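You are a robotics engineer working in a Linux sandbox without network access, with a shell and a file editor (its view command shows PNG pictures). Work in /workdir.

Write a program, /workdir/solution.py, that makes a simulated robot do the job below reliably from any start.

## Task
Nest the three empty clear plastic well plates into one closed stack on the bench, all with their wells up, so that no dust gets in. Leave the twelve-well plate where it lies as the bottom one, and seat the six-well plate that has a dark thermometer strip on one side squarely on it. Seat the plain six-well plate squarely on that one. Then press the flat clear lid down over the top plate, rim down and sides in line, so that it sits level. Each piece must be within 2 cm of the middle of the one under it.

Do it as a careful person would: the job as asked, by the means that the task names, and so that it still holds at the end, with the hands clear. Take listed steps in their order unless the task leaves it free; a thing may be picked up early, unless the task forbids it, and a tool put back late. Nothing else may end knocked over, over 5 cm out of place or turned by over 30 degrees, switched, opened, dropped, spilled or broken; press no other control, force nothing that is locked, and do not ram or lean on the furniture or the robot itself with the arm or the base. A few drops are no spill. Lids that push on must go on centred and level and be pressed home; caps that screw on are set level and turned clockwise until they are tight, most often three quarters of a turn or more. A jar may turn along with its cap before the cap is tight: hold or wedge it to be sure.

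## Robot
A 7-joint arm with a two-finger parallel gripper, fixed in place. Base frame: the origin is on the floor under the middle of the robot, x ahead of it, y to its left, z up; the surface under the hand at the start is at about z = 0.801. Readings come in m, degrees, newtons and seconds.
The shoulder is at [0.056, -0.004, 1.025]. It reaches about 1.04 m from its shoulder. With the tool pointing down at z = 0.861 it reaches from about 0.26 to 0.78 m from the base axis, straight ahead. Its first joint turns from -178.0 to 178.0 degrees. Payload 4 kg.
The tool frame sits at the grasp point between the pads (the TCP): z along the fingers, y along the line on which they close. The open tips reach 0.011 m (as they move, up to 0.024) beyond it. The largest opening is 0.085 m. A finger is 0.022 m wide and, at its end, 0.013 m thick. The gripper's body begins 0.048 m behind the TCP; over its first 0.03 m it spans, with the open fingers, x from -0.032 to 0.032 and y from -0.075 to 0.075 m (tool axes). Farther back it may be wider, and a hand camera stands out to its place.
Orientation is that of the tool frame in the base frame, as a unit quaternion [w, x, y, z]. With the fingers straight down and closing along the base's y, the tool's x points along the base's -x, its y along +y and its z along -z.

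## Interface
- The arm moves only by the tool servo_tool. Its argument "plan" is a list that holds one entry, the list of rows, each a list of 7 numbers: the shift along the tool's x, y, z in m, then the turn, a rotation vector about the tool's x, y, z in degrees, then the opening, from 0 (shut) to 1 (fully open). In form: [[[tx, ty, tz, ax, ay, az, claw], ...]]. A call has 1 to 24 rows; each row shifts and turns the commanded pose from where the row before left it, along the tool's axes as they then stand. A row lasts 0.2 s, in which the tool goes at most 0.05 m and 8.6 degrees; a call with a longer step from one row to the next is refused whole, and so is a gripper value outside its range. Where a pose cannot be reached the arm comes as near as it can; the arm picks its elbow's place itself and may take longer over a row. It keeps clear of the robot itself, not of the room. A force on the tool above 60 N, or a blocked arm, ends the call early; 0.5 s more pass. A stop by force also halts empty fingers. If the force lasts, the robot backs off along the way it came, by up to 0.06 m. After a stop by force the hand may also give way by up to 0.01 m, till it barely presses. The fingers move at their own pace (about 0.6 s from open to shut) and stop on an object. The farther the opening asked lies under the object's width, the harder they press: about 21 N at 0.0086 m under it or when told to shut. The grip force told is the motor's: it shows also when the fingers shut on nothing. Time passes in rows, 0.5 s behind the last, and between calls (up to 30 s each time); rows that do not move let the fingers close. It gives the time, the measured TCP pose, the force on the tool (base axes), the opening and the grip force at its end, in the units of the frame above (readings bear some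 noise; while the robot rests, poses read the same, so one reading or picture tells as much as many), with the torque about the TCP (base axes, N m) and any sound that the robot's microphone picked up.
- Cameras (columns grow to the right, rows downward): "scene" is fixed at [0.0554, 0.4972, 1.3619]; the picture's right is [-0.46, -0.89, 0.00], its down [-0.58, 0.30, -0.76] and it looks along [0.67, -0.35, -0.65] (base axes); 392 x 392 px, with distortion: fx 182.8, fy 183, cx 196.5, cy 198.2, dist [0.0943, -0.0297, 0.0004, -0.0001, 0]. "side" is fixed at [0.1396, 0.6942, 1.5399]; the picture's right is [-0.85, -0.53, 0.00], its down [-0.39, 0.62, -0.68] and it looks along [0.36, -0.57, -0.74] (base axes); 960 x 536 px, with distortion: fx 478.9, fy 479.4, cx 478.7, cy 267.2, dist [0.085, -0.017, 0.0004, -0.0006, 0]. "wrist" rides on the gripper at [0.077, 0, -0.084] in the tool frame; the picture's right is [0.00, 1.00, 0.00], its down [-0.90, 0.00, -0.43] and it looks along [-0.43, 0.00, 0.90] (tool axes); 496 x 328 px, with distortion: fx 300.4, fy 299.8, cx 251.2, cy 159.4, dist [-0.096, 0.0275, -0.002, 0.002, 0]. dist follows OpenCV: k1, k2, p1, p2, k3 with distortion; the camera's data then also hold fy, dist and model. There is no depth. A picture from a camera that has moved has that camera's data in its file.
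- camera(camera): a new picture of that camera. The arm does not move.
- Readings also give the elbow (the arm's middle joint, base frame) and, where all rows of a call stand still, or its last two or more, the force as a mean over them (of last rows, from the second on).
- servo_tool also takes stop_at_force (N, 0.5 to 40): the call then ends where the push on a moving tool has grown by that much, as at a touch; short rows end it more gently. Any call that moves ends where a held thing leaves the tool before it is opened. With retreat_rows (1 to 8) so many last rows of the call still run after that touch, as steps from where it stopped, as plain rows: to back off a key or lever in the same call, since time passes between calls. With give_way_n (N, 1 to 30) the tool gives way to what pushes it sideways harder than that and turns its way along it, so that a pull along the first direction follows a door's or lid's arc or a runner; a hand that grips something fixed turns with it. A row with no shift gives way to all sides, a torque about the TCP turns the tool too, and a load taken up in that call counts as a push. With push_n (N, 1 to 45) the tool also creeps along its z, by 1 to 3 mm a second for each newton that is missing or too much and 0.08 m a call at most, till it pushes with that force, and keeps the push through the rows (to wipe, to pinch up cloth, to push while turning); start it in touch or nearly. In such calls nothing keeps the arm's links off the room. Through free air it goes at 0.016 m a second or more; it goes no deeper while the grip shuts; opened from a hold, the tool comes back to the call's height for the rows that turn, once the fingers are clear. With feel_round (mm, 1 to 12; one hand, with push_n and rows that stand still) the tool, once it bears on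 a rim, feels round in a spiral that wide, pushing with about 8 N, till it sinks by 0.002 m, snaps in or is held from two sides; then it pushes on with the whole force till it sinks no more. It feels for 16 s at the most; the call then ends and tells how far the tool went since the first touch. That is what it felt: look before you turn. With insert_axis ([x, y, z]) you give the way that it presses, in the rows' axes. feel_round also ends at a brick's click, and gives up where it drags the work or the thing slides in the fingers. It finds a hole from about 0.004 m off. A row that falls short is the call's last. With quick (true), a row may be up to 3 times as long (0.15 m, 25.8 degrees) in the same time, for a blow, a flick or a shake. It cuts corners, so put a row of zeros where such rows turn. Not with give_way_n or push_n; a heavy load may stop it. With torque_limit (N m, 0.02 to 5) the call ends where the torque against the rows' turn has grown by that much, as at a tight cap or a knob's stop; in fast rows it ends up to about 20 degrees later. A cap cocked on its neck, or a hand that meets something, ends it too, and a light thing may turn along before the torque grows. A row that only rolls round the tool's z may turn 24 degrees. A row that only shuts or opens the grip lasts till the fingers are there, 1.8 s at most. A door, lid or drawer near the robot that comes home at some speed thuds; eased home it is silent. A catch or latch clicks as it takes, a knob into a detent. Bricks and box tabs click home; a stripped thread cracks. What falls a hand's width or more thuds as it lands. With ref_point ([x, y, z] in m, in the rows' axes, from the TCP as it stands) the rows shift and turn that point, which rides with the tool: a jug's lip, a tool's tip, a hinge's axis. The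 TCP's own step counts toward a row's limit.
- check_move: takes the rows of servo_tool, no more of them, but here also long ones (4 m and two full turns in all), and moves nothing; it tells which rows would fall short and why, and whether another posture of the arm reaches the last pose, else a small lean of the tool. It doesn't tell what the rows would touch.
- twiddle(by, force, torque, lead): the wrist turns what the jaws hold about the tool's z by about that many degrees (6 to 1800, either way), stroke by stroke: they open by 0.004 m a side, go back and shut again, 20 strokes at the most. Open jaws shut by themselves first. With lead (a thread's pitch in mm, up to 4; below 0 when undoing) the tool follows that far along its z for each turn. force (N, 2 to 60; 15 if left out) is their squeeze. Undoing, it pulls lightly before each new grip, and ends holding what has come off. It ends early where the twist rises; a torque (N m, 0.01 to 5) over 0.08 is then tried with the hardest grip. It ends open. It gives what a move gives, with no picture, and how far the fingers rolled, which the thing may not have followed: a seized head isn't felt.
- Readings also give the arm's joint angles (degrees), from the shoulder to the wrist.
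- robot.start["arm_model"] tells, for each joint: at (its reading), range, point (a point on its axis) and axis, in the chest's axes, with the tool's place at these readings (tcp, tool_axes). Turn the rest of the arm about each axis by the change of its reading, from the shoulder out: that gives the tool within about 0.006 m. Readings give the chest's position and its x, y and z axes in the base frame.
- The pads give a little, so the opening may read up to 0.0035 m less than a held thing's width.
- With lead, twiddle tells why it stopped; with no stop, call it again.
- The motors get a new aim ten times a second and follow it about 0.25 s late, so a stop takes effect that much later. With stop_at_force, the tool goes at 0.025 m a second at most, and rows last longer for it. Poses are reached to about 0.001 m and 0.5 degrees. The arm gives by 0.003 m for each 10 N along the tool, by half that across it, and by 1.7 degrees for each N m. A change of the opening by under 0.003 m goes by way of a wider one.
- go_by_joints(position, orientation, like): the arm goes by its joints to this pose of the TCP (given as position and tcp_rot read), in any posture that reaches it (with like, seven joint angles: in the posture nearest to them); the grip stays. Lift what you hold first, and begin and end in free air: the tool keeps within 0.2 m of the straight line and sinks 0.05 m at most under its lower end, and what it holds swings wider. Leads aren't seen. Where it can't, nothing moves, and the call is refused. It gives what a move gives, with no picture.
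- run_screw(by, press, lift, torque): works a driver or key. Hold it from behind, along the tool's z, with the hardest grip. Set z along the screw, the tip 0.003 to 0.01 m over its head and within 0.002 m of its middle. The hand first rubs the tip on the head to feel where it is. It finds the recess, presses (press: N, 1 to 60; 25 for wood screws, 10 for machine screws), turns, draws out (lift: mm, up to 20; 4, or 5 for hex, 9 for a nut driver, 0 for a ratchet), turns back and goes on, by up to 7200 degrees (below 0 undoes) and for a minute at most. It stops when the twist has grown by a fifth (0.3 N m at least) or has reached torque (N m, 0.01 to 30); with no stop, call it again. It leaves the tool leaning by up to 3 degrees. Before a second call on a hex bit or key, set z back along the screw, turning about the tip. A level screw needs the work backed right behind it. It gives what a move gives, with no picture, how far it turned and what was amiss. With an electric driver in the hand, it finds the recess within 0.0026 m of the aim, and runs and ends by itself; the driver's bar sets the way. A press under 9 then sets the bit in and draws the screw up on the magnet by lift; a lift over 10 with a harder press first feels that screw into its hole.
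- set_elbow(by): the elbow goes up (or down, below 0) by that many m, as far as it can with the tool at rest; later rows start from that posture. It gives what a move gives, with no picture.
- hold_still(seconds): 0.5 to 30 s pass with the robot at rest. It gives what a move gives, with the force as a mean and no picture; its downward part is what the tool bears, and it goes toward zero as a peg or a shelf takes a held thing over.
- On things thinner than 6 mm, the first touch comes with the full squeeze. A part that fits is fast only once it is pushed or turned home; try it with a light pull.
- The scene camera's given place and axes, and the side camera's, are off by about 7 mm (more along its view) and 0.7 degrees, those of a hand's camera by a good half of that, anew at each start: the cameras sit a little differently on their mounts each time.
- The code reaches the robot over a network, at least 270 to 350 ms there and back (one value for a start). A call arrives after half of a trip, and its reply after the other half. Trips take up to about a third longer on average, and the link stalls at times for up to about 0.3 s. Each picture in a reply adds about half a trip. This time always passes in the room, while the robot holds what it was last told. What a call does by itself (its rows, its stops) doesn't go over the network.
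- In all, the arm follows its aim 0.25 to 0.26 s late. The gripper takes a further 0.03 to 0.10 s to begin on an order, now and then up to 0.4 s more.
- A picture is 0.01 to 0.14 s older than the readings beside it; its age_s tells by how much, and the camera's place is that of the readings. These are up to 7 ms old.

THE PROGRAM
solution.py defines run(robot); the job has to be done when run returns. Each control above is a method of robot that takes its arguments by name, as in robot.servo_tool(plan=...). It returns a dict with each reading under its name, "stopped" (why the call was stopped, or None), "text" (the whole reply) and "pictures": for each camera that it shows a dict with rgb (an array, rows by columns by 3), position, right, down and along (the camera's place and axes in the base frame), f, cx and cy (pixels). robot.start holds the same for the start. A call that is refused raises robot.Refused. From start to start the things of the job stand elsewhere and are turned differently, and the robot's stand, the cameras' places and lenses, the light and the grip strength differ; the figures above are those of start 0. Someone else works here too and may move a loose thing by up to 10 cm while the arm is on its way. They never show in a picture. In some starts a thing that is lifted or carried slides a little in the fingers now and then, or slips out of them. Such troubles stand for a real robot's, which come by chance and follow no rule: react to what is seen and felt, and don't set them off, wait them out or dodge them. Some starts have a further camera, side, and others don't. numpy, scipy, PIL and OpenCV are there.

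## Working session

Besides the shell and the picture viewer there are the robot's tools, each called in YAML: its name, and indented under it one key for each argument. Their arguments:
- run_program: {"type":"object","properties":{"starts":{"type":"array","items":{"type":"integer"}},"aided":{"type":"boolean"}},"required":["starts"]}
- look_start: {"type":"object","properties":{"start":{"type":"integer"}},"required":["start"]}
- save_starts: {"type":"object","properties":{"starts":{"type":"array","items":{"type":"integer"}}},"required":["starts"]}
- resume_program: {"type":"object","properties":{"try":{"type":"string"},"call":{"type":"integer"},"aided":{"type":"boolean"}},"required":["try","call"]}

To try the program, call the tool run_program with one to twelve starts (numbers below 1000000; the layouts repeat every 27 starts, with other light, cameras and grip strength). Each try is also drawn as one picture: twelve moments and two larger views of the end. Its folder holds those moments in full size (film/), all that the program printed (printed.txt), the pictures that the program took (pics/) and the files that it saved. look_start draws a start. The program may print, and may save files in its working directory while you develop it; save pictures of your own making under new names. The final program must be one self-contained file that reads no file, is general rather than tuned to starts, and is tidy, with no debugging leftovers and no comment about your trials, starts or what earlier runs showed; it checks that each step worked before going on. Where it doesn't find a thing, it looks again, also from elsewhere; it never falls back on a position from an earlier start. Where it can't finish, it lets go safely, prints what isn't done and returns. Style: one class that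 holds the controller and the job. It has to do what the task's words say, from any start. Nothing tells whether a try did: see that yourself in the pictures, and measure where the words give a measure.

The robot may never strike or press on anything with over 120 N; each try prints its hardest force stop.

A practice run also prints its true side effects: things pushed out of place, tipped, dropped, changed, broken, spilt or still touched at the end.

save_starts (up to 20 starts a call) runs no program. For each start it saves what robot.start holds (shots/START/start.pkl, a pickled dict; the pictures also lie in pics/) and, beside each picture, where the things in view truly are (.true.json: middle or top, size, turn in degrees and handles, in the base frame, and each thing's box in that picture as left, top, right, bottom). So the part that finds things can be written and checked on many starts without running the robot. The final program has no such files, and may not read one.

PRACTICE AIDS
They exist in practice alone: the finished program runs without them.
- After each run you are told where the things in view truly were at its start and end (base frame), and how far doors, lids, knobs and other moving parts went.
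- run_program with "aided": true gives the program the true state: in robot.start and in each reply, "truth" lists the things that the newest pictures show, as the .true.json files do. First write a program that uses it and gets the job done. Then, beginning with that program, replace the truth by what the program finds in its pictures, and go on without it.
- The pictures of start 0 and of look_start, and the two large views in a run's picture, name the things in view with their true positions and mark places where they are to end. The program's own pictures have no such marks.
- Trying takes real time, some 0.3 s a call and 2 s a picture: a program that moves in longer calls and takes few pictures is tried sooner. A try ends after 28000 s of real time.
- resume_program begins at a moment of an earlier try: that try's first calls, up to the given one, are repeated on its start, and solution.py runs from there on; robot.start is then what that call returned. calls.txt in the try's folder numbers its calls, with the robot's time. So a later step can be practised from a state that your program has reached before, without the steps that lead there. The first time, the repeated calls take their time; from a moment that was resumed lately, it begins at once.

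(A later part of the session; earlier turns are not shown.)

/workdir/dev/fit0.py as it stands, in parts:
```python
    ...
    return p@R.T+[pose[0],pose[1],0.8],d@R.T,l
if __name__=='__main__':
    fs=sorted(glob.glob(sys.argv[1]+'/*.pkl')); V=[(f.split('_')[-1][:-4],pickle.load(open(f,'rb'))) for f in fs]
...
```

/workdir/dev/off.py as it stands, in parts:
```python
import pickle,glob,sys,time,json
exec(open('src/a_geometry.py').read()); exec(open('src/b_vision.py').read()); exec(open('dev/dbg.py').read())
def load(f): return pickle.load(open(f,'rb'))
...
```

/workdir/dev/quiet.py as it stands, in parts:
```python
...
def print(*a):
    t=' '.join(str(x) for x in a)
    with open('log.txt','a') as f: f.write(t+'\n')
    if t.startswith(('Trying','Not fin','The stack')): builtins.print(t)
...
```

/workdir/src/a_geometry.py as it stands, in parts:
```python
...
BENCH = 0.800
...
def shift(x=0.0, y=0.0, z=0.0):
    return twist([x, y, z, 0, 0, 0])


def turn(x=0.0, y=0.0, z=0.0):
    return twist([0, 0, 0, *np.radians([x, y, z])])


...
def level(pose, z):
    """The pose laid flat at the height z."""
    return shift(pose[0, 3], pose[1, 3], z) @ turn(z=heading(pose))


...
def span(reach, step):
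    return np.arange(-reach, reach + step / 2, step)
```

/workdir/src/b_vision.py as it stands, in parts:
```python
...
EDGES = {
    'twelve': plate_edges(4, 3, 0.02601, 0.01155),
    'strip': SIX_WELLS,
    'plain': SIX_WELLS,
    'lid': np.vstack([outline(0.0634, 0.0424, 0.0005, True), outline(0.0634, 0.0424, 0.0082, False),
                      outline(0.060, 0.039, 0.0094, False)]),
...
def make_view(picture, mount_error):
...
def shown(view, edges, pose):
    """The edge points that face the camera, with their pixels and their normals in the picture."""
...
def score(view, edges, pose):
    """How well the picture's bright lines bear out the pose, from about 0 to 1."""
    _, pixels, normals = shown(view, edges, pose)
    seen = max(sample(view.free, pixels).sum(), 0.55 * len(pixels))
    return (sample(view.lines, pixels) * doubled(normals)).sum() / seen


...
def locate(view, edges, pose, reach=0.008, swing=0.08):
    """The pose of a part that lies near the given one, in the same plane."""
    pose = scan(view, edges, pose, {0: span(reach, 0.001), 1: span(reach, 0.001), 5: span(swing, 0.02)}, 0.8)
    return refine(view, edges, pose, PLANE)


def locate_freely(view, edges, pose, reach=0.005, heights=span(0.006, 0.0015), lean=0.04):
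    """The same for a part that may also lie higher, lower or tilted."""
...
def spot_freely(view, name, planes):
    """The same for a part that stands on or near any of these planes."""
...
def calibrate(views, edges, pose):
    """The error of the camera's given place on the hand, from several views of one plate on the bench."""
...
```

run_program:
  starts: [3023,3050,3001,3003,3005,3008,3010,3012,3014,3017,3019,3021]

```text
start 3023: the program ran to its end; ended at 284 s after 145 calls; force stops 0; side effects: none; picture: runs/063_start3023/film.png
truly, at the start (base frame, m): six-well plate with thermometer strip middle [0.493, 0.421, 0.81], turned 10.0 degrees; twelve-well plate middle [0.525, 0.009, 0.81], turned 60.0 degrees; six-well plate middle [0.66, 0.123, 0.81], turned -24.0 degrees; well plate lid middle [0.697, -0.083, 0.805], turned -4.0 degrees; apply button middle [0.578, 0.311, 0.834], slid to -0.0 (shut 0.0, open 0.004); print head lever middle [0.535, 0.595, 0.994], turned to -0.0 degrees (shut 0.0, open 85.0); feed button middle [0.604, 0.284, 0.834], slid to -0.0 (shut 0.0, open 0.004); reset button middle [0.631, 0.258, 0.834], slid to -0.0 (shut 0.0, open 0.004); printer cover middle [0.679, 0.485, 1.012], turned to -0.0 degrees (shut 0.0, open 165.0); labeller power switch middle [0.657, 0.231, 0.839], turned to 60.0 degrees (shut 0.0, open 60.0); ribbon take-up knob middle [0.608, 0.626, 1.053], turned to 0.0 degrees (shut 0.0, open 360.0); ribbon supply knob middle [0.676, 0.562, 1.054], turned to 0.0 degrees (shut 0.0, open 360.0); print head middle [0.596, 0.643, 0.961], slid to -0.0 (shut 0.0, open 0.01)
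truly, at the end (base frame, m): six-well plate with thermometer strip middle [0.529, 0.005, 0.828], turned -120.0 degrees; twelve-well plate middle [0.53, 0.005, 0.81], turned 60.0 degrees; six-well plate middle [0.53, 0.005, 0.846], turned -120.0 degrees; well plate lid middle [0.53, 0.006, 0.854], turned -120.0 degrees; labeller power switch middle [0.657, 0.231, 0.839], turned to 60.0 degrees (shut 0.0, open 60.0); reset button middle [0.631, 0.258, 0.834], slid to -0.0 (shut 0.0, open 0.004); feed button middle [0.604, 0.284, 0.834], slid to -0.0 (shut 0.0, open 0.004); apply button middle [0.578, 0.311, 0.834], slid to -0.0 (shut 0.0, open 0.004)
truly, parts that move: apply button slides from 0 (shut) to 4 (open) mm: -0 at the start, -0 to -0 on the way, -0 at the end; print head lever turns from 0 (shut) to 85 (open) degrees: -0 at the start, -0 to -0 on the way, -0 at the end; feed button slides from 0 (shut) to 4 (open) mm: -0 at the start, -0 to -0 on the way, -0 at the end; reset button slides from 0 (shut) to 4 (open) mm: -0 at the start, -0 to -0 on the way, -0 at the end; printer cover turns from 0 (shut) to 165 (open) degrees: -0 at the start, -0 to -0 on the way, -0 at the end; labeller power switch turns from 0 (shut) to 60 (open) degrees: 60 at the start, 60 to 60 on the way, 60 at the end; ribbon take-up knob turns from 0 (shut) to 360 (open) degrees: 0 at the start, 0 to 0 on the way, 0 at the end; ribbon supply knob turns from 0 (shut) to 360 (open) degrees: 0 at the start, 0 to 0 on the way, 0 at the end
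The stack is closed.

start 3050: the program ran to its end; ended at 262 s after 131 calls; force stops 0; side effects: none; picture: runs/063_start3050/film.png
truly, at the start (base frame, m): six-well plate with thermometer strip middle [0.493, 0.421, 0.81], turned 10.0 degrees; twelve-well plate middle [0.525, 0.009, 0.81], turned 60.0 degrees; six-well plate middle [0.66, 0.123, 0.81], turned -24.0 degrees; well plate lid middle [0.697, -0.083, 0.805], turned -4.0 degrees; print head lever middle [0.535, 0.595, 0.994], turned to -0.0 degrees (shut 0.0, open 85.0); apply button middle [0.578, 0.311, 0.834], slid to -0.0 (shut 0.0, open 0.004); feed button middle [0.604, 0.284, 0.834], slid to -0.0 (shut 0.0, open 0.004); printer cover middle [0.679, 0.485, 1.012], turned to -0.0 degrees (shut 0.0, open 165.0); reset button middle [0.631, 0.258, 0.834], slid to -0.0 (shut 0.0, open 0.004); ribbon take-up knob middle [0.608, 0.626, 1.053], turned to 0.0 degrees (shut 0.0, open 360.0); print head middle [0.596, 0.643, 0.961], slid to -0.0 (shut 0.0, open 0.01); ribbon supply knob middle [0.676, 0.562, 1.054], turned to 0.0 degrees (shut 0.0, open 360.0); labeller power switch middle [0.657, 0.231, 0.839], turned to 60.0 degrees (shut 0.0, open 60.0); wing screw middle [0.529, 0.697, 0.84], turned to 0.0 degrees (shut 0.0, open 180.0); liner rewind knob middle [0.71, 0.528, 0.916], turned to 0.0 degrees (shut 0.0, open 360.0); applicator swing arm middle [0.555, 0.756, 1.045], turned to -0.0 degrees (shut 0.0, open 104.0)
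truly, at the end (base frame, m): six-well plate with thermometer strip middle [0.531, 0.01, 0.828], turned -120.0 degrees; twelve-well plate middle [0.531, 0.01, 0.81], turned 60.0 degrees; six-well plate middle [0.531, 0.01, 0.846], turned -120.0 degrees; well plate lid middle [0.532, 0.01, 0.854], turned -120.0 degrees; labeller power switch middle [0.657, 0.231, 0.839], turned to 60.0 degrees (shut 0.0, open 60.0); reset button middle [0.631, 0.258, 0.834], slid to -0.0 (shut 0.0, open 0.004); feed button middle [0.604, 0.284, 0.834], slid to -0.0 (shut 0.0, open 0.004); apply button middle [0.578, 0.311, 0.834], slid to -0.0 (shut 0.0, open 0.004)
truly, parts that move: print head lever turns from 0 (shut) to 85 (open) degrees: -0 at the start, -0 to -0 on the way, -0 at the end; apply button slides from 0 (shut) to 4 (open) mm: -0 at the start, -0 to -0 on the way, -0 at the end; feed button slides from 0 (shut) to 4 (open) mm: -0 at the start, -0 to -0 on the way, -0 at the end; printer cover turns from 0 (shut) to 165 (open) degrees: -0 at the start, -0 to -0 on the way, -0 at the end; reset button slides from 0 (shut) to 4 (open) mm: -0 at the start, -0 to -0 on the way, -0 at the end; ribbon take-up knob turns from 0 (shut) to 360 (open) degrees: 0 at the start, 0 to 0 on the way, 0 at the end; print head slides from 0 (shut) to 10 (open) mm: -0 at the start, -0 to -0 on the way, -0 at the end; ribbon supply knob turns from 0 (shut) to 360 (open) degrees: 0 at the start, 0 to 0 on the way, 0 at the end
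The stack is closed.

start 3001: the program ran to its end; ended at 257 s after 135 calls; force stops 0; side effects: none; picture: runs/063_start3001/film.png
truly, at the start (base frame, m): six-well plate with thermometer strip middle [0.464, 0.432, 0.81], turned 118.0 degrees; twelve-well plate middle [0.484, 0.058, 0.81], turned 131.0 degrees; six-well plate middle [0.671, 0.089, 0.81], turned -127.0 degrees; well plate lid middle [0.677, -0.161, 0.805], turned 5.0 degrees
truly, at the end (base frame, m): six-well plate with thermometer strip middle [0.478, 0.057, 0.828], turned 131.0 degrees; twelve-well plate middle [0.478, 0.057, 0.81], turned 131.0 degrees; six-well plate middle [0.478, 0.057, 0.846], turned -49.0 degrees; well plate lid middle [0.476, 0.057, 0.854], turned 131.0 degrees; labeller power switch middle [0.621, 0.196, 0.839], turned to 60.0 degrees (shut 0.0, open 60.0); reset button middle [0.595, 0.222, 0.834], slid to -0.0 (shut 0.0, open 0.004); feed button middle [0.569, 0.249, 0.834], slid to -0.0 (shut 0.0, open 0.004); apply button middle [0.542, 0.275, 0.834], slid to -0.0 (shut 0.0, open 0.004); printer cover middle [0.644, 0.45, 1.012], turned to -0.0 degrees (shut 0.0, open 165.0)
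truly, parts that move: apply button slides from 0 (shut) to 4 (open) mm: -0 at the start, -0 to -0 on the way, -0 at the end; print head lever turns from 0 (shut) to 85 (open) degrees: -0 at the start, -0 to -0 on the way, -0 at the end; feed button slides from 0 (shut) to 4 (open) mm: -0 at the start, -0 to -0 on the way, -0 at the end; reset button slides from 0 (shut) to 4 (open) mm: -0 at the start, -0 to -0 on the way, -0 at the end; printer cover turns from 0 (shut) to 165 (open) degrees: -0 at the start, -0 to -0 on the way, -0 at the end; labeller power switch turns from 0 (shut) to 60 (open) degrees: 60 at the start, 60 to 60 on the way, 60 at the end; ribbon take-up knob turns from 0 (shut) to 360 (open) degrees: 0 at the start, 0 to 0 on the way, 0 at the end; print head slides from 0 (shut) to 10 (open) mm: -0 at the start, -0 to -0 on the way, -0 at the end
The stack is closed.

start 3003: the program ran to its end; ended at 300 s after 141 calls; force stops 0; side effects: none; picture: runs/063_start3003/film.png
truly, at the start (base frame, m): six-well plate with thermometer strip middle [0.563, 0.458, 0.81], turned -119.0 degrees; twelve-well plate middle [0.57, 0.123, 0.81], turned 133.0 degrees; six-well plate middle [0.722, 0.164, 0.81], turned -115.0 degrees; well plate lid middle [0.745, -0.083, 0.805], turned -37.0 degrees; labeller power switch middle [0.692, 0.267, 0.839], turned to 60.0 degrees (shut 0.0, open 60.0); reset button middle [0.666, 0.293, 0.834], slid to -0.0 (shut 0.0, open 0.004); feed button middle [0.639, 0.32, 0.834], slid to -0.0 (shut 0.0, open 0.004); apply button middle [0.613, 0.346, 0.834], slid to -0.0 (shut 0.0, open 0.004)
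truly, at the end (base frame, m): six-well plate with thermometer strip middle [0.577, 0.127, 0.828], turned -47.0 degrees; twelve-well plate middle [0.577, 0.127, 0.81], turned 133.0 degrees; six-well plate middle [0.577, 0.127, 0.846], turned -47.0 degrees; well plate lid middle [0.578, 0.127, 0.854], turned -47.0 degrees; labeller power switch middle [0.692, 0.267, 0.839], turned to 60.0 degrees (shut 0.0, open 60.0); reset button middle [0.666, 0.293, 0.834], slid to -0.0 (shut 0.0, open 0.004); feed button middle [0.639, 0.32, 0.834], slid to -0.0 (shut 0.0, open 0.004); apply button middle [0.613, 0.346, 0.834], slid to -0.0 (shut 0.0, open 0.004)
truly, parts that move: labeller power switch turns from 0 (shut) to 60 (open) degrees: 60 at the start, 60 to 60 on the way, 60 at the end; reset button slides from 0 (shut) to 4 (open) mm: -0 at the start, -0 to -0 on the way, -0 at the end; feed button slides from 0 (shut) to 4 (open) mm: -0 at the start, -0 to -0 on the way, -0 at the end; apply button slides from 0 (shut) to 4 (open) mm: -0 at the start, -0 to -0 on the way, -0 at the end; print head lever turns from 0 (shut) to 85 (open) degrees: -0 at the start, -0 to -0 on the way, -0 at the end; printer cover turns from 0 (shut) to 165 (open) degrees: -0 at the start, -0 to -0 on the way, -0 at the end; liner rewind knob turns from 0 (shut) to 360 (open) degrees: 0 at the start, 0 to 0 on the way, 0 at the end; read button slides from 0 (shut) to 4 (open) mm: -0 at the start, -0 to -0 on the way, -0 at the end
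The stack is closed.

start 3005: the program ran to its end; ended at 382 s after 181 calls; force stops 0; side effects: none; picture: runs/063_start3005/film.png
truly, at the start (base frame, m): six-well plate with thermometer strip middle [0.518, 0.527, 0.81], turned -23.0 degrees; twelve-well plate middle [0.276, 0.36, 0.81], turned -43.0 degrees; six-well plate middle [0.704, 0.193, 0.81], turned -147.0 degrees; well plate lid middle [0.771, -0.08, 0.805], turned 26.0 degrees; apply button middle [0.578, 0.381, 0.834], slid to -0.0 (shut 0.0, open 0.004); feed button middle [0.604, 0.355, 0.834], slid to -0.0 (shut 0.0, open 0.004); reset button middle [0.631, 0.328, 0.834], slid to -0.0 (shut 0.0, open 0.004); labeller power switch middle [0.657, 0.302, 0.839], turned to 60.0 degrees (shut 0.0, open 60.0); printer cover middle [0.679, 0.556, 1.012], turned to -0.0 degrees (shut 0.0, open 165.0); print head lever middle [0.535, 0.666, 0.994], turned to -0.0 degrees (shut 0.0, open 85.0); ribbon supply knob middle [0.676, 0.632, 1.054], turned to 0.0 degrees (shut 0.0, open 360.0); label reel middle [0.765, 0.565, 1.012], turned -45.0 degrees; liner rewind knob middle [0.71, 0.599, 0.916], turned to 0.0 degrees (shut 0.0, open 360.0)
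truly, at the end (base frame, m): six-well plate with thermometer strip middle [0.273, 0.352, 0.828], turned -44.0 degrees; twelve-well plate middle [0.273, 0.353, 0.81], turned -44.0 degrees; six-well plate middle [0.273, 0.352, 0.846], turned -44.0 degrees; well plate lid middle [0.273, 0.352, 0.854], turned 136.0 degrees; apply button middle [0.578, 0.381, 0.834], slid to -0.0 (shut 0.0, open 0.004); feed button middle [0.604, 0.355, 0.834], slid to -0.0 (shut 0.0, open 0.004); print head lever middle [0.535, 0.666, 0.994], turned to -0.0 degrees (shut 0.0, open 85.0); reset button middle [0.631, 0.328, 0.834], slid to -0.0 (shut 0.0, open 0.004); labeller power switch middle [0.657, 0.302, 0.839], turned to 60.0 degrees (shut 0.0, open 60.0); printer cover middle [0.679, 0.556, 1.012], turned to -0.0 degrees (shut 0.0, open 165.0); ribbon take-up knob middle [0.608, 0.697, 1.053], turned to 0.0 degrees (shut 0.0, open 360.0)
truly, parts that move: apply button slides from 0 (shut) to 4 (open) mm: -0 at the start, -0 to -0 on the way, -0 at the end; feed button slides from 0 (shut) to 4 (open) mm: -0 at the start, -0 to -0 on the way, -0 at the end; reset button slides from 0 (shut) to 4 (open) mm: -0 at the start, -0 to -0 on the way, -0 at the end; labeller power switch turns from 0 (shut) to 60 (open) degrees: 60 at the start, 60 to 60 on the way, 60 at the end; printer cover turns from 0 (shut) to 165 (open) degrees: -0 at the start, -0 to -0 on the way, -0 at the end; print head lever turns from 0 (shut) to 85 (open) degrees: -0 at the start, -0 to -0 on the way, -0 at the end; ribbon supply knob turns from 0 (shut) to 360 (open) degrees: 0 at the start, 0 to 0 on the way, 0 at the end; liner rewind knob turns from 0 (shut) to 360 (open) degrees: 0 at the start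, 0 to 0 on the way, 0 at the end
Trying again: the lid stuck in the jaws.
Trying again: the lid stuck in the jaws.
The stack is closed.

start 3008: the program ran to its end; ended at 256 s after 140 calls; force stops 0; side effects: none; picture: runs/063_start3008/film.png
truly, at the start (base frame, m): six-well plate with thermometer strip middle [0.495, 0.357, 0.811], turned -42.0 degrees; twelve-well plate middle [0.415, 0.183, 0.81], turned -151.0 degrees; six-well plate middle [0.617, 0.096, 0.81], turned 142.0 degrees; well plate lid middle [0.462, 0.002, 0.805], turned -118.0 degrees; labeller power switch middle [0.621, 0.196, 0.839], turned to 60.0 degrees (shut 0.0, open 60.0); reset button middle [0.595, 0.222, 0.834], slid to -0.0 (shut 0.0, open 0.004); feed button middle [0.569, 0.249, 0.834], slid to -0.0 (shut 0.0, open 0.004); read button middle [0.908, -0.155, 0.814], slid to -0.0 (shut 0.0, open 0.004); apply button middle [0.542, 0.275, 0.834], slid to -0.0 (shut 0.0, open 0.004)
truly, at the end (base frame, m): six-well plate with thermometer strip middle [0.415, 0.182, 0.828], turned -152.0 degrees; twelve-well plate middle [0.415, 0.182, 0.81], turned -152.0 degrees; six-well plate middle [0.415, 0.182, 0.846], turned 28.0 degrees; well plate lid middle [0.414, 0.182, 0.854], turned -152.0 degrees; apply button middle [0.542, 0.275, 0.834], slid to -0.0 (shut 0.0, open 0.004); feed button middle [0.569, 0.249, 0.834], slid to -0.0 (shut 0.0, open 0.004); reset button middle [0.595, 0.222, 0.834], slid to -0.0 (shut 0.0, open 0.004); labeller power switch middle [0.621, 0.196, 0.839], turned to 60.0 degrees (shut 0.0, open 60.0); printer cover middle [0.644, 0.45, 1.012], turned to -0.0 degrees (shut 0.0, open 165.0); print head lever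 middle [0.5, 0.56, 0.994], turned to -0.0 degrees (shut 0.0, open 85.0); liner rewind knob middle [0.674, 0.493, 0.916], turned to 0.0 degrees (shut 0.0, open 360.0); ribbon supply knob middle [0.64, 0.526, 1.054], turned to 0.0 degrees (shut 0.0, open 360.0); label reel middle [0.73, 0.458, 1.012], turned -45.0 degrees; ribbon take-up knob middle [0.573, 0.59, 1.053], turned to 0.0 degrees (shut 0.0, open 360.0); print head middle [0.561, 0.608, 0.961], slid to -0.0 (shut 0.0, open 0.01)
truly, parts that move: labeller power switch turns from 0 (shut) to 60 (open) degrees: 60 at the start, 60 to 60 on the way, 60 at the end; reset button slides from 0 (shut) to 4 (open) mm: -0 at the start, -0 to -0 on the way, -0 at the end; feed button slides from 0 (shut) to 4 (open) mm: -0 at the start, -0 to -0 on the way, -0 at the end; read button slides from 0 (shut) to 4 (open) mm: -0 at the start, -0 to -0 on the way, -0 at the end; apply button slides from 0 (shut) to 4 (open) mm: -0 at the start, -0 to -0 on the way, -0 at the end; print head lever turns from 0 (shut) to 85 (open) degrees: -0 at the start, -0 to -0 on the way, -0 at the end; printer cover turns from 0 (shut) to 165 (open) degrees: -0 at the start, -0 to -0 on the way, -0 at the end; ribbon take-up knob turns from 0 (shut) to 360 (open) degrees: 0 at the start, 0 to 0 on the way, 0 at the end
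The stack is closed.

start 3010: the program ran to its end; ended at 325 s after 150 calls; force stops 0; side effects: none; picture: runs/063_start3010/film.png
truly, at the start (base frame, m): six-well plate with thermometer strip middle [0.364, 0.513, 0.81], turned -167.0 degrees; twelve-well plate middle [0.274, 0.246, 0.81], turned -122.0 degrees; six-well plate middle [0.676, 0.192, 0.811], turned -113.0 degrees; well plate lid middle [0.706, -0.092, 0.805], turned -92.0 degrees; apply button middle [0.542, 0.346, 0.834], slid to -0.0 (shut 0.0, open 0.004); feed button middle [0.569, 0.319, 0.834], slid to -0.0 (shut 0.0, open 0.004); printer cover middle [0.644, 0.521, 1.012], turned to -0.0 degrees (shut 0.0, open 165.0); reset button middle [0.595, 0.293, 0.834], slid to -0.0 (shut 0.0, open 0.004); ribbon take-up knob middle [0.573, 0.661, 1.053], turned to 0.0 degrees (shut 0.0, open 360.0); ribbon supply knob middle [0.64, 0.597, 1.054], turned to 0.0 degrees (shut 0.0, open 360.0); labeller power switch middle [0.621, 0.267, 0.839], turned to 60.0 degrees (shut 0.0, open 60.0)
truly, at the end (base frame, m): six-well plate with thermometer strip middle [0.271, 0.246, 0.828], turned 58.0 degrees; twelve-well plate middle [0.271, 0.246, 0.81], turned -122.0 degrees; six-well plate middle [0.271, 0.246, 0.846], turned 58.0 degrees; well plate lid middle [0.27, 0.245, 0.854], turned -122.0 degrees; apply button middle [0.542, 0.346, 0.834], slid to -0.0 (shut 0.0, open 0.004); feed button middle [0.569, 0.319, 0.834], slid to -0.0 (shut 0.0, open 0.004); reset button middle [0.595, 0.293, 0.834], slid to -0.0 (shut 0.0, open 0.004); labeller power switch middle [0.621, 0.267, 0.839], turned to 60.0 degrees (shut 0.0, open 60.0); printer cover middle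 [0.644, 0.521, 1.012], turned to -0.0 degrees (shut 0.0, open 165.0); ribbon supply knob middle [0.64, 0.597, 1.054], turned to 0.0 degrees (shut 0.0, open 360.0); ribbon take-up knob middle [0.573, 0.661, 1.053], turned to 0.0 degrees (shut 0.0, open 360.0); liner rewind knob middle [0.674, 0.563, 0.916], turned to 0.0 degrees (shut 0.0, open 360.0); label reel middle [0.73, 0.529, 1.012], turned -45.0 degrees
truly, parts that move: apply button slides from 0 (shut) to 4 (open) mm: -0 at the start, -0 to -0 on the way, -0 at the end; feed button slides from 0 (shut) to 4 (open) mm: -0 at the start, -0 to -0 on the way, -0 at the end; printer cover turns from 0 (shut) to 165 (open) degrees: -0 at the start, -0 to -0 on the way, -0 at the end; reset button slides from 0 (shut) to 4 (open) mm: -0 at the start, -0 to -0 on the way, -0 at the end; ribbon take-up knob turns from 0 (shut) to 360 (open) degrees: 0 at the start, 0 to 0 on the way, 0 at the end; ribbon supply knob turns from 0 (shut) to 360 (open) degrees: 0 at the start, 0 to 0 on the way, 0 at the end; labeller power switch turns from 0 (shut) to 60 (open) degrees: 60 at the start, 60 to 60 on the way, 60 at the end; read button slides from 0 (shut) to 4 (open) mm: -0 at the start, -0 to -0 on the way, -0 at the end
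The stack is closed.

start 3012: the program ran to its end; ended at 283 s after 142 calls; force stops 0; side effects: none; picture: runs/063_start3012/film.png
truly, at the start (base frame, m): six-well plate with thermometer strip middle [0.33, 0.531, 0.81], turned 51.0 degrees; twelve-well plate middle [0.361, 0.199, 0.81], turned 32.0 degrees; six-well plate middle [0.614, 0.216, 0.81], turned -1.0 degrees; well plate lid middle [0.614, -0.116, 0.805], turned -97.0 degrees; apply button middle [0.507, 0.381, 0.834], slid to -0.0 (shut 0.0, open 0.004); feed button middle [0.533, 0.355, 0.834], slid to -0.0 (shut 0.0, open 0.004); print head lever middle [0.465, 0.666, 0.994], turned to -0.0 degrees (shut 0.0, open 85.0); reset button middle [0.56, 0.328, 0.834], slid to -0.0 (shut 0.0, open 0.004); labeller power switch middle [0.586, 0.302, 0.839], turned to 60.0 degrees (shut 0.0, open 60.0); printer cover middle [0.608, 0.556, 1.012], turned to -0.0 degrees (shut 0.0, open 165.0); ribbon take-up knob middle [0.538, 0.697, 1.053], turned to 0.0 degrees (shut 0.0, open 360.0); ribbon supply knob middle [0.605, 0.632, 1.054], turned to 0.0 degrees (shut 0.0, open 360.0); print head middle [0.525, 0.714, 0.961], slid to -0.0 (shut 0.0, open 0.01)
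truly, at the end (base frame, m): six-well plate with thermometer strip middle [0.33, 0.531, 0.81], turned 51.0 degrees; twelve-well plate middle [0.361, 0.199, 0.81], turned 32.0 degrees; six-well plate middle [0.614, 0.216, 0.81], turned -1.0 degrees; well plate lid middle [0.614, -0.116, 0.805], turned -97.0 degrees; feed button middle [0.533, 0.355, 0.834], slid to -0.0 (shut 0.0, open 0.004); reset button middle [0.56, 0.328, 0.834], slid to -0.0 (shut 0.0, open 0.004); apply button middle [0.507, 0.381, 0.834], slid to -0.0 (shut 0.0, open 0.004); labeller power switch middle [0.586, 0.302, 0.839], turned to 60.0 degrees (shut 0.0, open 60.0); printer cover middle [0.608, 0.556, 1.012], turned to -0.0 degrees (shut 0.0, open 165.0); liner rewind knob middle [0.639, 0.599, 0.916], turned to 0.0 degrees (shut 0.0, open 360.0); label reel middle [0.694, 0.565, 1.012], turned -45.0 degrees; print head lever middle [0.465, 0.666, 0.994], turned to -0.0 degrees (shut 0.0, open 85.0); ribbon supply knob middle [0.605, 0.632, 1.054], turned to 0.0 degrees (shut 0.0, open 360.0)
truly, parts that move: apply button slides from 0 (shut) to 4 (open) mm: -0 at the start, -0 to -0 on the way, -0 at the end; feed button slides from 0 (shut) to 4 (open) mm: -0 at the start, -0 to -0 on the way, -0 at the end; print head lever turns from 0 (shut) to 85 (open) degrees: -0 at the start, -0 to -0 on the way, -0 at the end; reset button slides from 0 (shut) to 4 (open) mm: -0 at the start, -0 to -0 on the way, -0 at the end; labeller power switch turns from 0 (shut) to 60 (open) degrees: 60 at the start, 60 to 60 on the way, 60 at the end; printer cover turns from 0 (shut) to 165 (open) degrees: -0 at the start, -0 to -0 on the way, -0 at the end; ribbon take-up knob turns from 0 (shut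) to 360 (open) degrees: 0 at the start, 0 to 0 on the way, 0 at the end; ribbon supply knob turns from 0 (shut) to 360 (open) degrees: 0 at the start, 0 to 0 on the way, 0 at the end
Trying again: the views of the twelve-well plate do not agree.
Trying again: the views of the twelve-well plate do not agree.
Trying again: the views of the twelve-well plate do not agree.
Trying again: the views of the twelve-well plate do not agree.
Trying again: the views of the twelve-well plate do not agree.
Trying again: the views of the twelve-well plate do not agree.
Trying again: the views of the twelve-well plate do not agree.
Trying again: the views of the twelve-well plate do not agree.
Trying again: the views of the twelve-well plate do not agree.
Trying again: the views of the twelve-well plate do not agree.
Trying again: the views of the twelve-well plate do not agree.
Trying again: the views of the twelve-well plate do not agree.
Not finished, since too many tries failed. Not on the stack: six-well plate with the strip, plain six-well plate, lid.

start 3014: the program ran to its end; ended at 266 s after 141 calls; force stops 0; side effects: none; picture: runs/063_start3014/film.png
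truly, at the start (base frame, m): six-well plate with thermometer strip middle [0.51, 0.388, 0.811], turned 7.0 degrees; twelve-well plate middle [0.435, 0.178, 0.81], turned -60.0 degrees; six-well plate middle [0.713, 0.12, 0.81], turned -16.0 degrees; well plate lid middle [0.619, -0.007, 0.805], turned 173.0 degrees; feed button middle [0.604, 0.284, 0.834], slid to -0.0 (shut 0.0, open 0.004); apply button middle [0.578, 0.311, 0.834], slid to -0.0 (shut 0.0, open 0.004); reset button middle [0.631, 0.258, 0.834], slid to -0.0 (shut 0.0, open 0.004); labeller power switch middle [0.657, 0.231, 0.839], turned to 60.0 degrees (shut 0.0, open 60.0); printer cover middle [0.679, 0.485, 1.012], turned to -0.0 degrees (shut 0.0, open 165.0)
truly, at the end (base frame, m): six-well plate with thermometer strip middle [0.431, 0.179, 0.828], turned -61.0 degrees; twelve-well plate middle [0.431, 0.179, 0.81], turned -61.0 degrees; six-well plate middle [0.431, 0.179, 0.846], turned -61.0 degrees; well plate lid middle [0.43, 0.179, 0.854], turned 119.0 degrees; apply button middle [0.578, 0.311, 0.834], slid to -0.0 (shut 0.0, open 0.004); feed button middle [0.604, 0.284, 0.834], slid to -0.0 (shut 0.0, open 0.004); reset button middle [0.631, 0.258, 0.834], slid to -0.0 (shut 0.0, open 0.004); labeller power switch middle [0.657, 0.231, 0.839], turned to 60.0 degrees (shut 0.0, open 60.0); printer cover middle [0.679, 0.485, 1.012], turned to -0.0 degrees (shut 0.0, open 165.0); print head lever middle [0.535, 0.595, 0.994], turned to -0.0 degrees (shut 0.0, open 85.0); liner rewind knob middle [0.71, 0.528, 0.916], turned to 0.0 degrees (shut 0.0, open 360.0); ribbon supply knob middle [0.676, 0.562, 1.054], turned to 0.0 degrees (shut 0.0, open 360.0); label reel middle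 [0.765, 0.494, 1.012], turned -45.0 degrees
truly, parts that move: feed button slides from 0 (shut) to 4 (open) mm: -0 at the start, -0 to -0 on the way, -0 at the end; apply button slides from 0 (shut) to 4 (open) mm: -0 at the start, -0 to -0 on the way, -0 at the end; reset button slides from 0 (shut) to 4 (open) mm: -0 at the start, -0 to -0 on the way, -0 at the end; labeller power switch turns from 0 (shut) to 60 (open) degrees: 60 at the start, 60 to 60 on the way, 60 at the end; printer cover turns from 0 (shut) to 165 (open) degrees: -0 at the start, -0 to -0 on the way, -0 at the end; print head lever turns from 0 (shut) to 85 (open) degrees: -0 at the start, -0 to -0 on the way, -0 at the end; liner rewind knob turns from 0 (shut) to 360 (open) degrees: 0 at the start, 0 to 0 on the way, 0 at the end; ribbon supply knob turns from 0 (shut) to 360 (open) degrees: 0 at the start, 0 to 0 on the way, 0 at the end
The stack is closed.

start 3017: the program ran to its end; ended at 315 s after 151 calls; force stops 0; side effects: none; picture: runs/063_start3017/film.png
truly, at the start (base frame, m): six-well plate with thermometer strip middle [0.61, -0.064, 0.811], turned 3.0 degrees; twelve-well plate middle [0.364, -0.055, 0.81], turned -74.0 degrees; six-well plate middle [0.628, -0.347, 0.811], turned -83.0 degrees; well plate lid middle [0.411, -0.655, 0.805], turned -176.0 degrees; feed button middle [0.628, -0.177, 0.834], slid to -0.0 (shut 0.0, open 0.004); reset button middle [0.628, -0.214, 0.834], slid to -0.0 (shut 0.0, open 0.004); labeller power switch middle [0.628, -0.251, 0.839], turned to 60.0 degrees (shut 0.0, open 60.0); apply button middle [0.628, -0.139, 0.834], slid to -0.0 (shut 0.0, open 0.004); printer cover middle [0.823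, -0.087, 1.012], turned to -0.0 degrees (shut 0.0, open 165.0)
truly, at the end (base frame, m): six-well plate with thermometer strip middle [0.361, -0.053, 0.828], turned 106.0 degrees; twelve-well plate middle [0.361, -0.053, 0.81], turned -74.0 degrees; six-well plate middle [0.361, -0.053, 0.846], turned -74.0 degrees; well plate lid middle [0.361, -0.052, 0.854], turned -74.0 degrees; apply button middle [0.628, -0.139, 0.834], slid to -0.0 (shut 0.0, open 0.004); feed button middle [0.628, -0.177, 0.834], slid to -0.0 (shut 0.0, open 0.004); reset button middle [0.628, -0.214, 0.834], slid to -0.0 (shut 0.0, open 0.004); labeller power switch middle [0.628, -0.251, 0.839], turned to 60.0 degrees (shut 0.0, open 60.0); printer cover middle [0.823, -0.087, 1.012], turned to -0.0 degrees (shut 0.0, open 165.0); print head lever middle [0.8, 0.092, 0.994], turned to -0.0 degrees (shut 0.0, open 85.0); ribbon supply knob middle [0.875, -0.031, 1.054], turned to 0.0 degrees (shut 0.0, open 360.0); liner rewind knob middle [0.875, -0.079, 0.916], turned to 0.0 degrees (shut 0.0, open 360.0); ribbon take-up knob middle [0.873, 0.062, 1.053], turned to 0.0 degrees (shut 0.0, open 360.0); label reel middle [0.89, -0.142, 1.012], turned -90.0 degrees; print head middle [0.876, 0.083, 0.961], slid to -0.0 (shut 0.0, open 0.01)
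truly, parts that move: feed button slides from 0 (shut) to 4 (open) mm: -0 at the start, -0 to -0 on the way, -0 at the end; reset button slides from 0 (shut) to 4 (open) mm: -0 at the start, -0 to -0 on the way, -0 at the end; labeller power switch turns from 0 (shut) to 60 (open) degrees: 60 at the start, 60 to 60 on the way, 60 at the end; apply button slides from 0 (shut) to 4 (open) mm: -0 at the start, -0 to -0 on the way, -0 at the end; printer cover turns from 0 (shut) to 165 (open) degrees: -0 at the start, -0 to -0 on the way, -0 at the end; print head lever turns from 0 (shut) to 85 (open) degrees: -0 at the start, -0 to -0 on the way, -0 at the end; ribbon supply knob turns from 0 (shut) to 360 (open) degrees: 0 at the start, 0 to 0 on the way, 0 at the end; ribbon take-up knob turns from 0 (shut) to 360 (open) degrees: 0 at the start, 0 to 0 on the way, 0 at the end
The stack is closed.

start 3019: the program ran to its end; ended at 350 s after 173 calls; force stops 0; side effects: none; picture: runs/063_start3019/film.png
truly, at the start (base frame, m): six-well plate with thermometer strip middle [0.423, 0.364, 0.81], turned -81.0 degrees; twelve-well plate middle [0.59, 0.087, 0.81], turned -169.0 degrees; six-well plate middle [0.711, 0.176, 0.81], turned -40.0 degrees; well plate lid middle [0.745, -0.114, 0.805], turned 49.0 degrees; apply button middle [0.542, 0.346, 0.834], slid to -0.0 (shut 0.0, open 0.004); feed button middle [0.569, 0.319, 0.834], slid to -0.0 (shut 0.0, open 0.004); reset button middle [0.595, 0.293, 0.834], slid to -0.0 (shut 0.0, open 0.004); labeller power switch middle [0.621, 0.267, 0.839], turned to 60.0 degrees (shut 0.0, open 60.0); printer cover middle [0.644, 0.521, 1.012], turned to -0.0 degrees (shut 0.0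, open 165.0); ribbon supply knob middle [0.64, 0.597, 1.054], turned to 0.0 degrees (shut 0.0, open 360.0); ribbon take-up knob middle [0.573, 0.661, 1.053], turned to 0.0 degrees (shut 0.0, open 360.0); liner rewind knob middle [0.674, 0.563, 0.916], turned to 0.0 degrees (shut 0.0, open 360.0); print head middle [0.561, 0.678, 0.961], slid to -0.0 (shut 0.0, open 0.01)
truly, at the end (base frame, m): six-well plate with thermometer strip middle [0.594, 0.08, 0.828], turned -169.0 degrees; twelve-well plate middle [0.594, 0.08, 0.81], turned -169.0 degrees; six-well plate middle [0.595, 0.08, 0.846], turned -169.0 degrees; well plate lid middle [0.595, 0.079, 0.854], turned -169.0 degrees; labeller power switch middle [0.621, 0.267, 0.839], turned to 60.0 degrees (shut 0.0, open 60.0); reset button middle [0.595, 0.293, 0.834], slid to -0.0 (shut 0.0, open 0.004); feed button middle [0.569, 0.319, 0.834], slid to -0.0 (shut 0.0, open 0.004); apply button middle [0.542, 0.346, 0.834], slid to -0.0 (shut 0.0, open 0.004)
truly, parts that move: apply button slides from 0 (shut) to 4 (open) mm: -0 at the start, -0 to -0 on the way, -0 at the end; feed button slides from 0 (shut) to 4 (open) mm: -0 at the start, -0 to -0 on the way, -0 at the end; reset button slides from 0 (shut) to 4 (open) mm: -0 at the start, -0 to -0 on the way, -0 at the end; labeller power switch turns from 0 (shut) to 60 (open) degrees: 60 at the start, 60 to 60 on the way, 60 at the end; printer cover turns from 0 (shut) to 165 (open) degrees: -0 at the start, -0 to -0 on the way, -0 at the end; ribbon supply knob turns from 0 (shut) to 360 (open) degrees: 0 at the start, 0 to 0 on the way, 0 at the end; ribbon take-up knob turns from 0 (shut) to 360 (open) degrees: 0 at the start, 0 to 0 on the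 way, 0 at the end; liner rewind knob turns from 0 (shut) to 360 (open) degrees: 0 at the start, 0 to 0 on the way, 0 at the end
Trying again: the move was stopped: stopped in row 7: the held thing left the tool; the commanded pose is now the measured one.
Trying again: the finger did not go down beside the lid.
Trying again: the lid did not come up with the fingers.
The stack is closed.

start 3021: the program ran to its end; ended at 382 s after 174 calls; force stops 0; side effects: none; picture: runs/063_start3021/film.png
truly, at the start (base frame, m): six-well plate with thermometer strip middle [0.289, 0.525, 0.81], turned 126.0 degrees; twelve-well plate middle [0.424, 0.117, 0.81], turned -147.0 degrees; six-well plate middle [0.633, 0.193, 0.81], turned 79.0 degrees; well plate lid middle [0.71, -0.15, 0.805], turned -99.0 degrees; apply button middle [0.507, 0.381, 0.834], slid to -0.0 (shut 0.0, open 0.004); print head lever middle [0.465, 0.666, 0.994], turned to -0.0 degrees (shut 0.0, open 85.0); feed button middle [0.534, 0.355, 0.834], slid to -0.0 (shut 0.0, open 0.004); reset button middle [0.56, 0.328, 0.834], slid to -0.0 (shut 0.0, open 0.004); printer cover middle [0.608, 0.556, 1.012], turned to -0.0 degrees (shut 0.0, open 165.0); labeller power switch middle [0.586, 0.302, 0.839], turned to 60.0 degrees (shut 0.0, open 60.0); ribbon take-up knob middle [0.538, 0.696, 1.053], turned to 0.0 degrees (shut 0.0, open 360.0); print head middle [0.526, 0.713, 0.961], slid to -0.0 (shut 0.0, open 0.01); ribbon supply knob middle [0.605, 0.632, 1.054], turned to 0.0 degrees (shut 0.0, open 360.0)
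truly, at the end (base frame, m): six-well plate with thermometer strip middle [0.421, 0.112, 0.828], turned -147.0 degrees; twelve-well plate middle [0.421, 0.112, 0.81], turned -147.0 degrees; six-well plate middle [0.421, 0.111, 0.846], turned -147.0 degrees; well plate lid middle [0.419, 0.112, 0.854], turned -147.0 degrees; labeller power switch middle [0.586, 0.302, 0.839], turned to 60.0 degrees (shut 0.0, open 60.0); reset button middle [0.56, 0.328, 0.834], slid to -0.0 (shut 0.0, open 0.004); feed button middle [0.534, 0.355, 0.834], slid to -0.0 (shut 0.0, open 0.004); apply button middle [0.507, 0.381, 0.834], slid to -0.0 (shut 0.0, open 0.004); printer cover middle [0.608, 0.556, 1.012], turned to -0.0 degrees (shut 0.0, open 165.0)
truly, parts that move: apply button slides from 0 (shut) to 4 (open) mm: -0 at the start, -0 to -0 on the way, -0 at the end; print head lever turns from 0 (shut) to 85 (open) degrees: -0 at the start, -0 to -0 on the way, -0 at the end; feed button slides from 0 (shut) to 4 (open) mm: -0 at the start, -0 to -0 on the way, -0 at the end; reset button slides from 0 (shut) to 4 (open) mm: -0 at the start, -0 to -0 on the way, -0 at the end; printer cover turns from 0 (shut) to 165 (open) degrees: -0 at the start, -0 to -0 on the way, -0 at the end; labeller power switch turns from 0 (shut) to 60 (open) degrees: 60 at the start, 60 to 60 on the way, 60 at the end; ribbon take-up knob turns from 0 (shut) to 360 (open) degrees: 0 at the start, 0 to 0 on the way, 0 at the end; print head slides from 0 (shut) to 10 (open) mm: -0 at the start, -0 to -0 on the way, -0 at the end
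Trying again: the move was stopped: stopped in row 14: the held thing left the tool; the commanded pose is now the measured one.
Trying again: the lid did not come up with the fingers.
The stack is closed.
```

```bash
cd /workdir; ls runs/063_start3012/pics | grep wrist.png | head -24 | tr '\n' ' '; cat runs/063_start3012/pics/$(ls runs/063_start3012/pics | grep wrist.json | sed -n 5p); echo; python - <<'E'
import glob,cv2,numpy as np
fs=sorted(glob.glob('runs/063_start3012/pics/*_wrist.png'))
print(len(fs))
ims=[cv2.imread(f) for f in fs[-6:]]
cv2.imwrite('v/c3012.png',np.vstack([np.hstack(ims[:3]),np.hstack(ims[3:])]))
print(fs[-6:])
E
```

```text
000_wrist.png 002_wrist.png 005_wrist.png 007_wrist.png 010_wrist.png 012_wrist.png 015_wrist.png 018_wrist.png 023_wrist.png 027_wrist.png 029_wrist.png 032_wrist.png 034_wrist.png 037_wrist.png 041_wrist.png 043_wrist.png 046_wrist.png 048_wrist.png 051_wrist.png 055_wrist.png 057_wrist.png 060_wrist.png 062_wrist.png 065_wrist.png {"position": [0.416, 0.2395, 0.9703], "right": [0.5297, -0.8481, 0.0017], "down": [-0.766, -0.4775, 0.4302], "along": [-0.3641, -0.2293, -0.9027], "f": 300.4, "cx": 251.2, "cy": 159.4, "fy": 299.8, "dist": [-0.096, 0.0275, -0.002, 0.002, 0], "model": "radial", "age_s": 0.038}
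64
['runs/063_start3012/pics/157_wrist.png', 'runs/063_start3012/pics/160_wrist.png', 'runs/063_start3012/pics/162_wrist.png', 'runs/063_start3012/pics/165_wrist.png', 'runs/063_start3012/pics/167_wrist.png', 'runs/063_start3012/pics/169_wrist.png']
```

View /workdir/v/c3012.png

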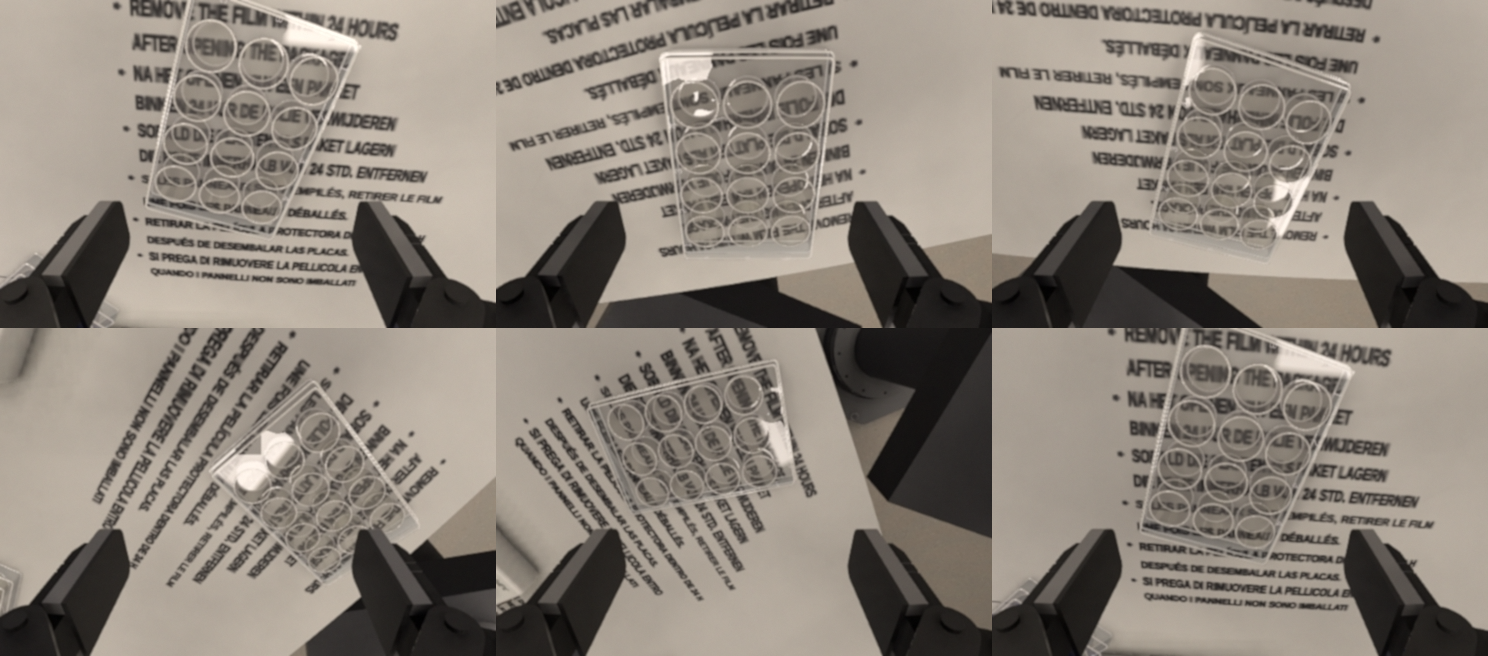

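```bash
cd /workdir; cat > dev/cal_replay.py <<'E'
import glob,json,sys,cv2,numpy as np
exec(open('src/a_geometry.py').read()+open('src/b_vision.py').read())
np.set_printoptions(suppress=True,precision=2,linewidth=170)
def load(f):
    p=json.load(open(f[:-4]+'.json')); p['rgb']=cv2.imread(f)[...,::-1]; return p
def overlay(p,view,edges,pose):
    im=cv2.resize(np.ascontiguousarray(p['rgb'][...,::-1]),None,fx=2,fy=2,interpolation=cv2.INTER_CUBIC)
    for x,y in shown(view,edges,pose)[1]: cv2.circle(im,(int(round(2*x+.5)),int(round(2*y+.5))),1,(0,0,255),-1)
    return im
if __name__=='__main__':
    fs=sorted(glob.glob('runs/063_start3012/pics/*_wrist.png'))
    E=EDGES['twelve']; true=shift(.361,.199,.8)@turn(z=32)
    for k in range(len(fs)-5,3,-5):
        ps=[load(f) for f in fs[k:k+5]]
        v0=make_view(ps[0],np.zeros(6))
        found=spot_freely(v0,'twelve',[shift(z=BENCH+e) for e in span(.007,.007)]); pose=level(found[0][1],BENCH)
        views=[make_view(p,np.zeros(6)) for p in ps[1:]]
        single=[locate_freely(v,E,locate(v,E,pose,0.012),heights=span(0.009,0.0015),lean=0.02) for v in views]
        s1=np.array([score(v,E,q) for v,q in zip(views,single)])
        err,q=calibrate(views,E,pose)
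        print(k,'%.2f'%found[0][0],'single',s1,'joint',np.array([score(v,E,q) for v in views]),err[:3]*1e3,np.degrees(err[3:]),q[:3,3]*1e3)
    cv2.imwrite('v/c3012b.png',np.vstack([np.hstack([overlay(p,v,E,q)[:560,200:850] for p,v in list(zip(ps[1:],views))[i:i+2]]) for i in (0,2)]))
E
python dev/cal_replay.py; grep -h "  cal " runs/05*/log.txt runs/06*/log.txt | sed 's/.*\] \[/[/' | tr '\n' ' '
```

```text
59 0.68 single [0.55 0.53 0.64 0.5 ] joint [ 0.55  0.13 -0.01 -0.01] [ 4.25 -1.51  7.53] [-1.07 -0.43  0.95] [362.77 204.24 800.12]
54 0.68 single [0.56 0.53 0.29 0.5 ] joint [ 0.56  0.07 -0.01 -0.04] [ 4.99 -2.65  5.79] [-0.34 -0.82  1.16] [364.9  207.63 800.1 ]
49 0.68 single [0.56 0.53 0.3  0.51] joint [ 0.56  0.07 -0.01  0.  ] [ 2.91 -3.85  5.69] [-0.64 -0.06  0.6 ] [365.21 207.64 800.1 ]
44 0.67 single [0.55 0.54 0.3  0.51] joint [ 0.55  0.06 -0.   -0.02] [ 4.85 -3.64  5.5 ] [-0.56 -0.79  0.83] [365.08 207.91 800.1 ]
39 0.68 single [0.56 0.53 0.3  0.5 ] joint [ 0.56  0.06  0.02 -0.01] [ 3.21 -3.51  5.82] [-0.61 -0.18  0.56] [365.1  207.42 800.09]
34 0.69 single [0.55 0.54 0.3  0.53] joint [ 0.54  0.07  0.   -0.01] [ 4.86 -3.46  5.87] [-0.54 -0.8   0.92] [365.16 207.8  800.08]
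29 0.67 single [0.55 0.54 0.29 0.5 ] joint [ 0.55  0.07  0.02 -0.02] [ 2.96 -3.3   5.78] [-0.58 -0.08  0.53] [365.33 207.23 800.1 ]
24 0.68 single [0.55 0.54 0.3  0.5 ] joint [ 0.55  0.06 -0.   -0.01] [ 4.12 -3.86  5.87] [-0.65 -0.54  0.78] [365.13 207.7  800.1 ]
19 0.67 single [0.55 0.54 0.3  0.49] joint [ 0.55  0.06  0.03 -0.01] [ 2.85 -3.7   5.73] [-0.7  -0.02  0.63] [365.24 207.22 800.1 ]
14 0.68 single [0.53 0.54 0.3  0.54] joint [ 0.53  0.06  0.   -0.01] [ 4.83 -3.39  5.58] [-0.5  -0.81  0.71] [365.23 207.88 800.08]
9 0.67 single [0.55 0.53 0.29 0.51] joint [ 0.55  0.06 -0.   -0.01] [ 4.8  -3.62  5.69] [-0.53 -0.81  0.91] [365.12 207.76 800.1 ]
4 0.69 single [0.57 0.58 0.63 0.51] joint [ 0.56  0.09 -0.02  0.04] [ 3.38 -1.8   6.81] [-0.75 -0.03  0.49] [364.04 204.98 800.09]
[0.65 0.58 0.57 0.73] [0.63 0.61 0.6  0.69] [0.79 0.78 0.76 0.77] [0.75 0.75 0.73 0.84] [0.77 0.7  0.74 0.8 ] [0.64 0.65 0.65 0.69] [0.71 0.66 0.78 0.85] [0.71 0.6  0.68 0.68] [0.6  0.54 0.6  0.73] [0.73 0.71 0.74 0.76] [0.71 0.68 0.68 0.69] [0.7  0.58 0.61 0.63] [0.78 0.69 0.68 0.78] [0.74 0.76 0.76 0.78] [0.7  0.71 0.71 0.76] [0.74 0.68 0.74 0.73] [0.74 0.76 0.81 0.76] [0.64 0.62 0.62 0.67] [0.74 0.68 0.74 0.79] [0.61 0.58 0.67 0.68] [0.8  0.72 0.84 0.78] [0.8  0.68 0.75 0.78] [0.8 0.6 0.6 0.7] [0.65 0.64 0.65 0.68] [0.71 0.63 0.81 0.72] [0.69 0.55 0.52 0.6 ] [0.79 0.6  0.59 0.71] [0.67 0.54 0.52 0.6 ] [0.64 0.52 0.54 0.61] [0.57 0.51 0.71 0.64] [0.67 0.52 0.56 0.65] 
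```

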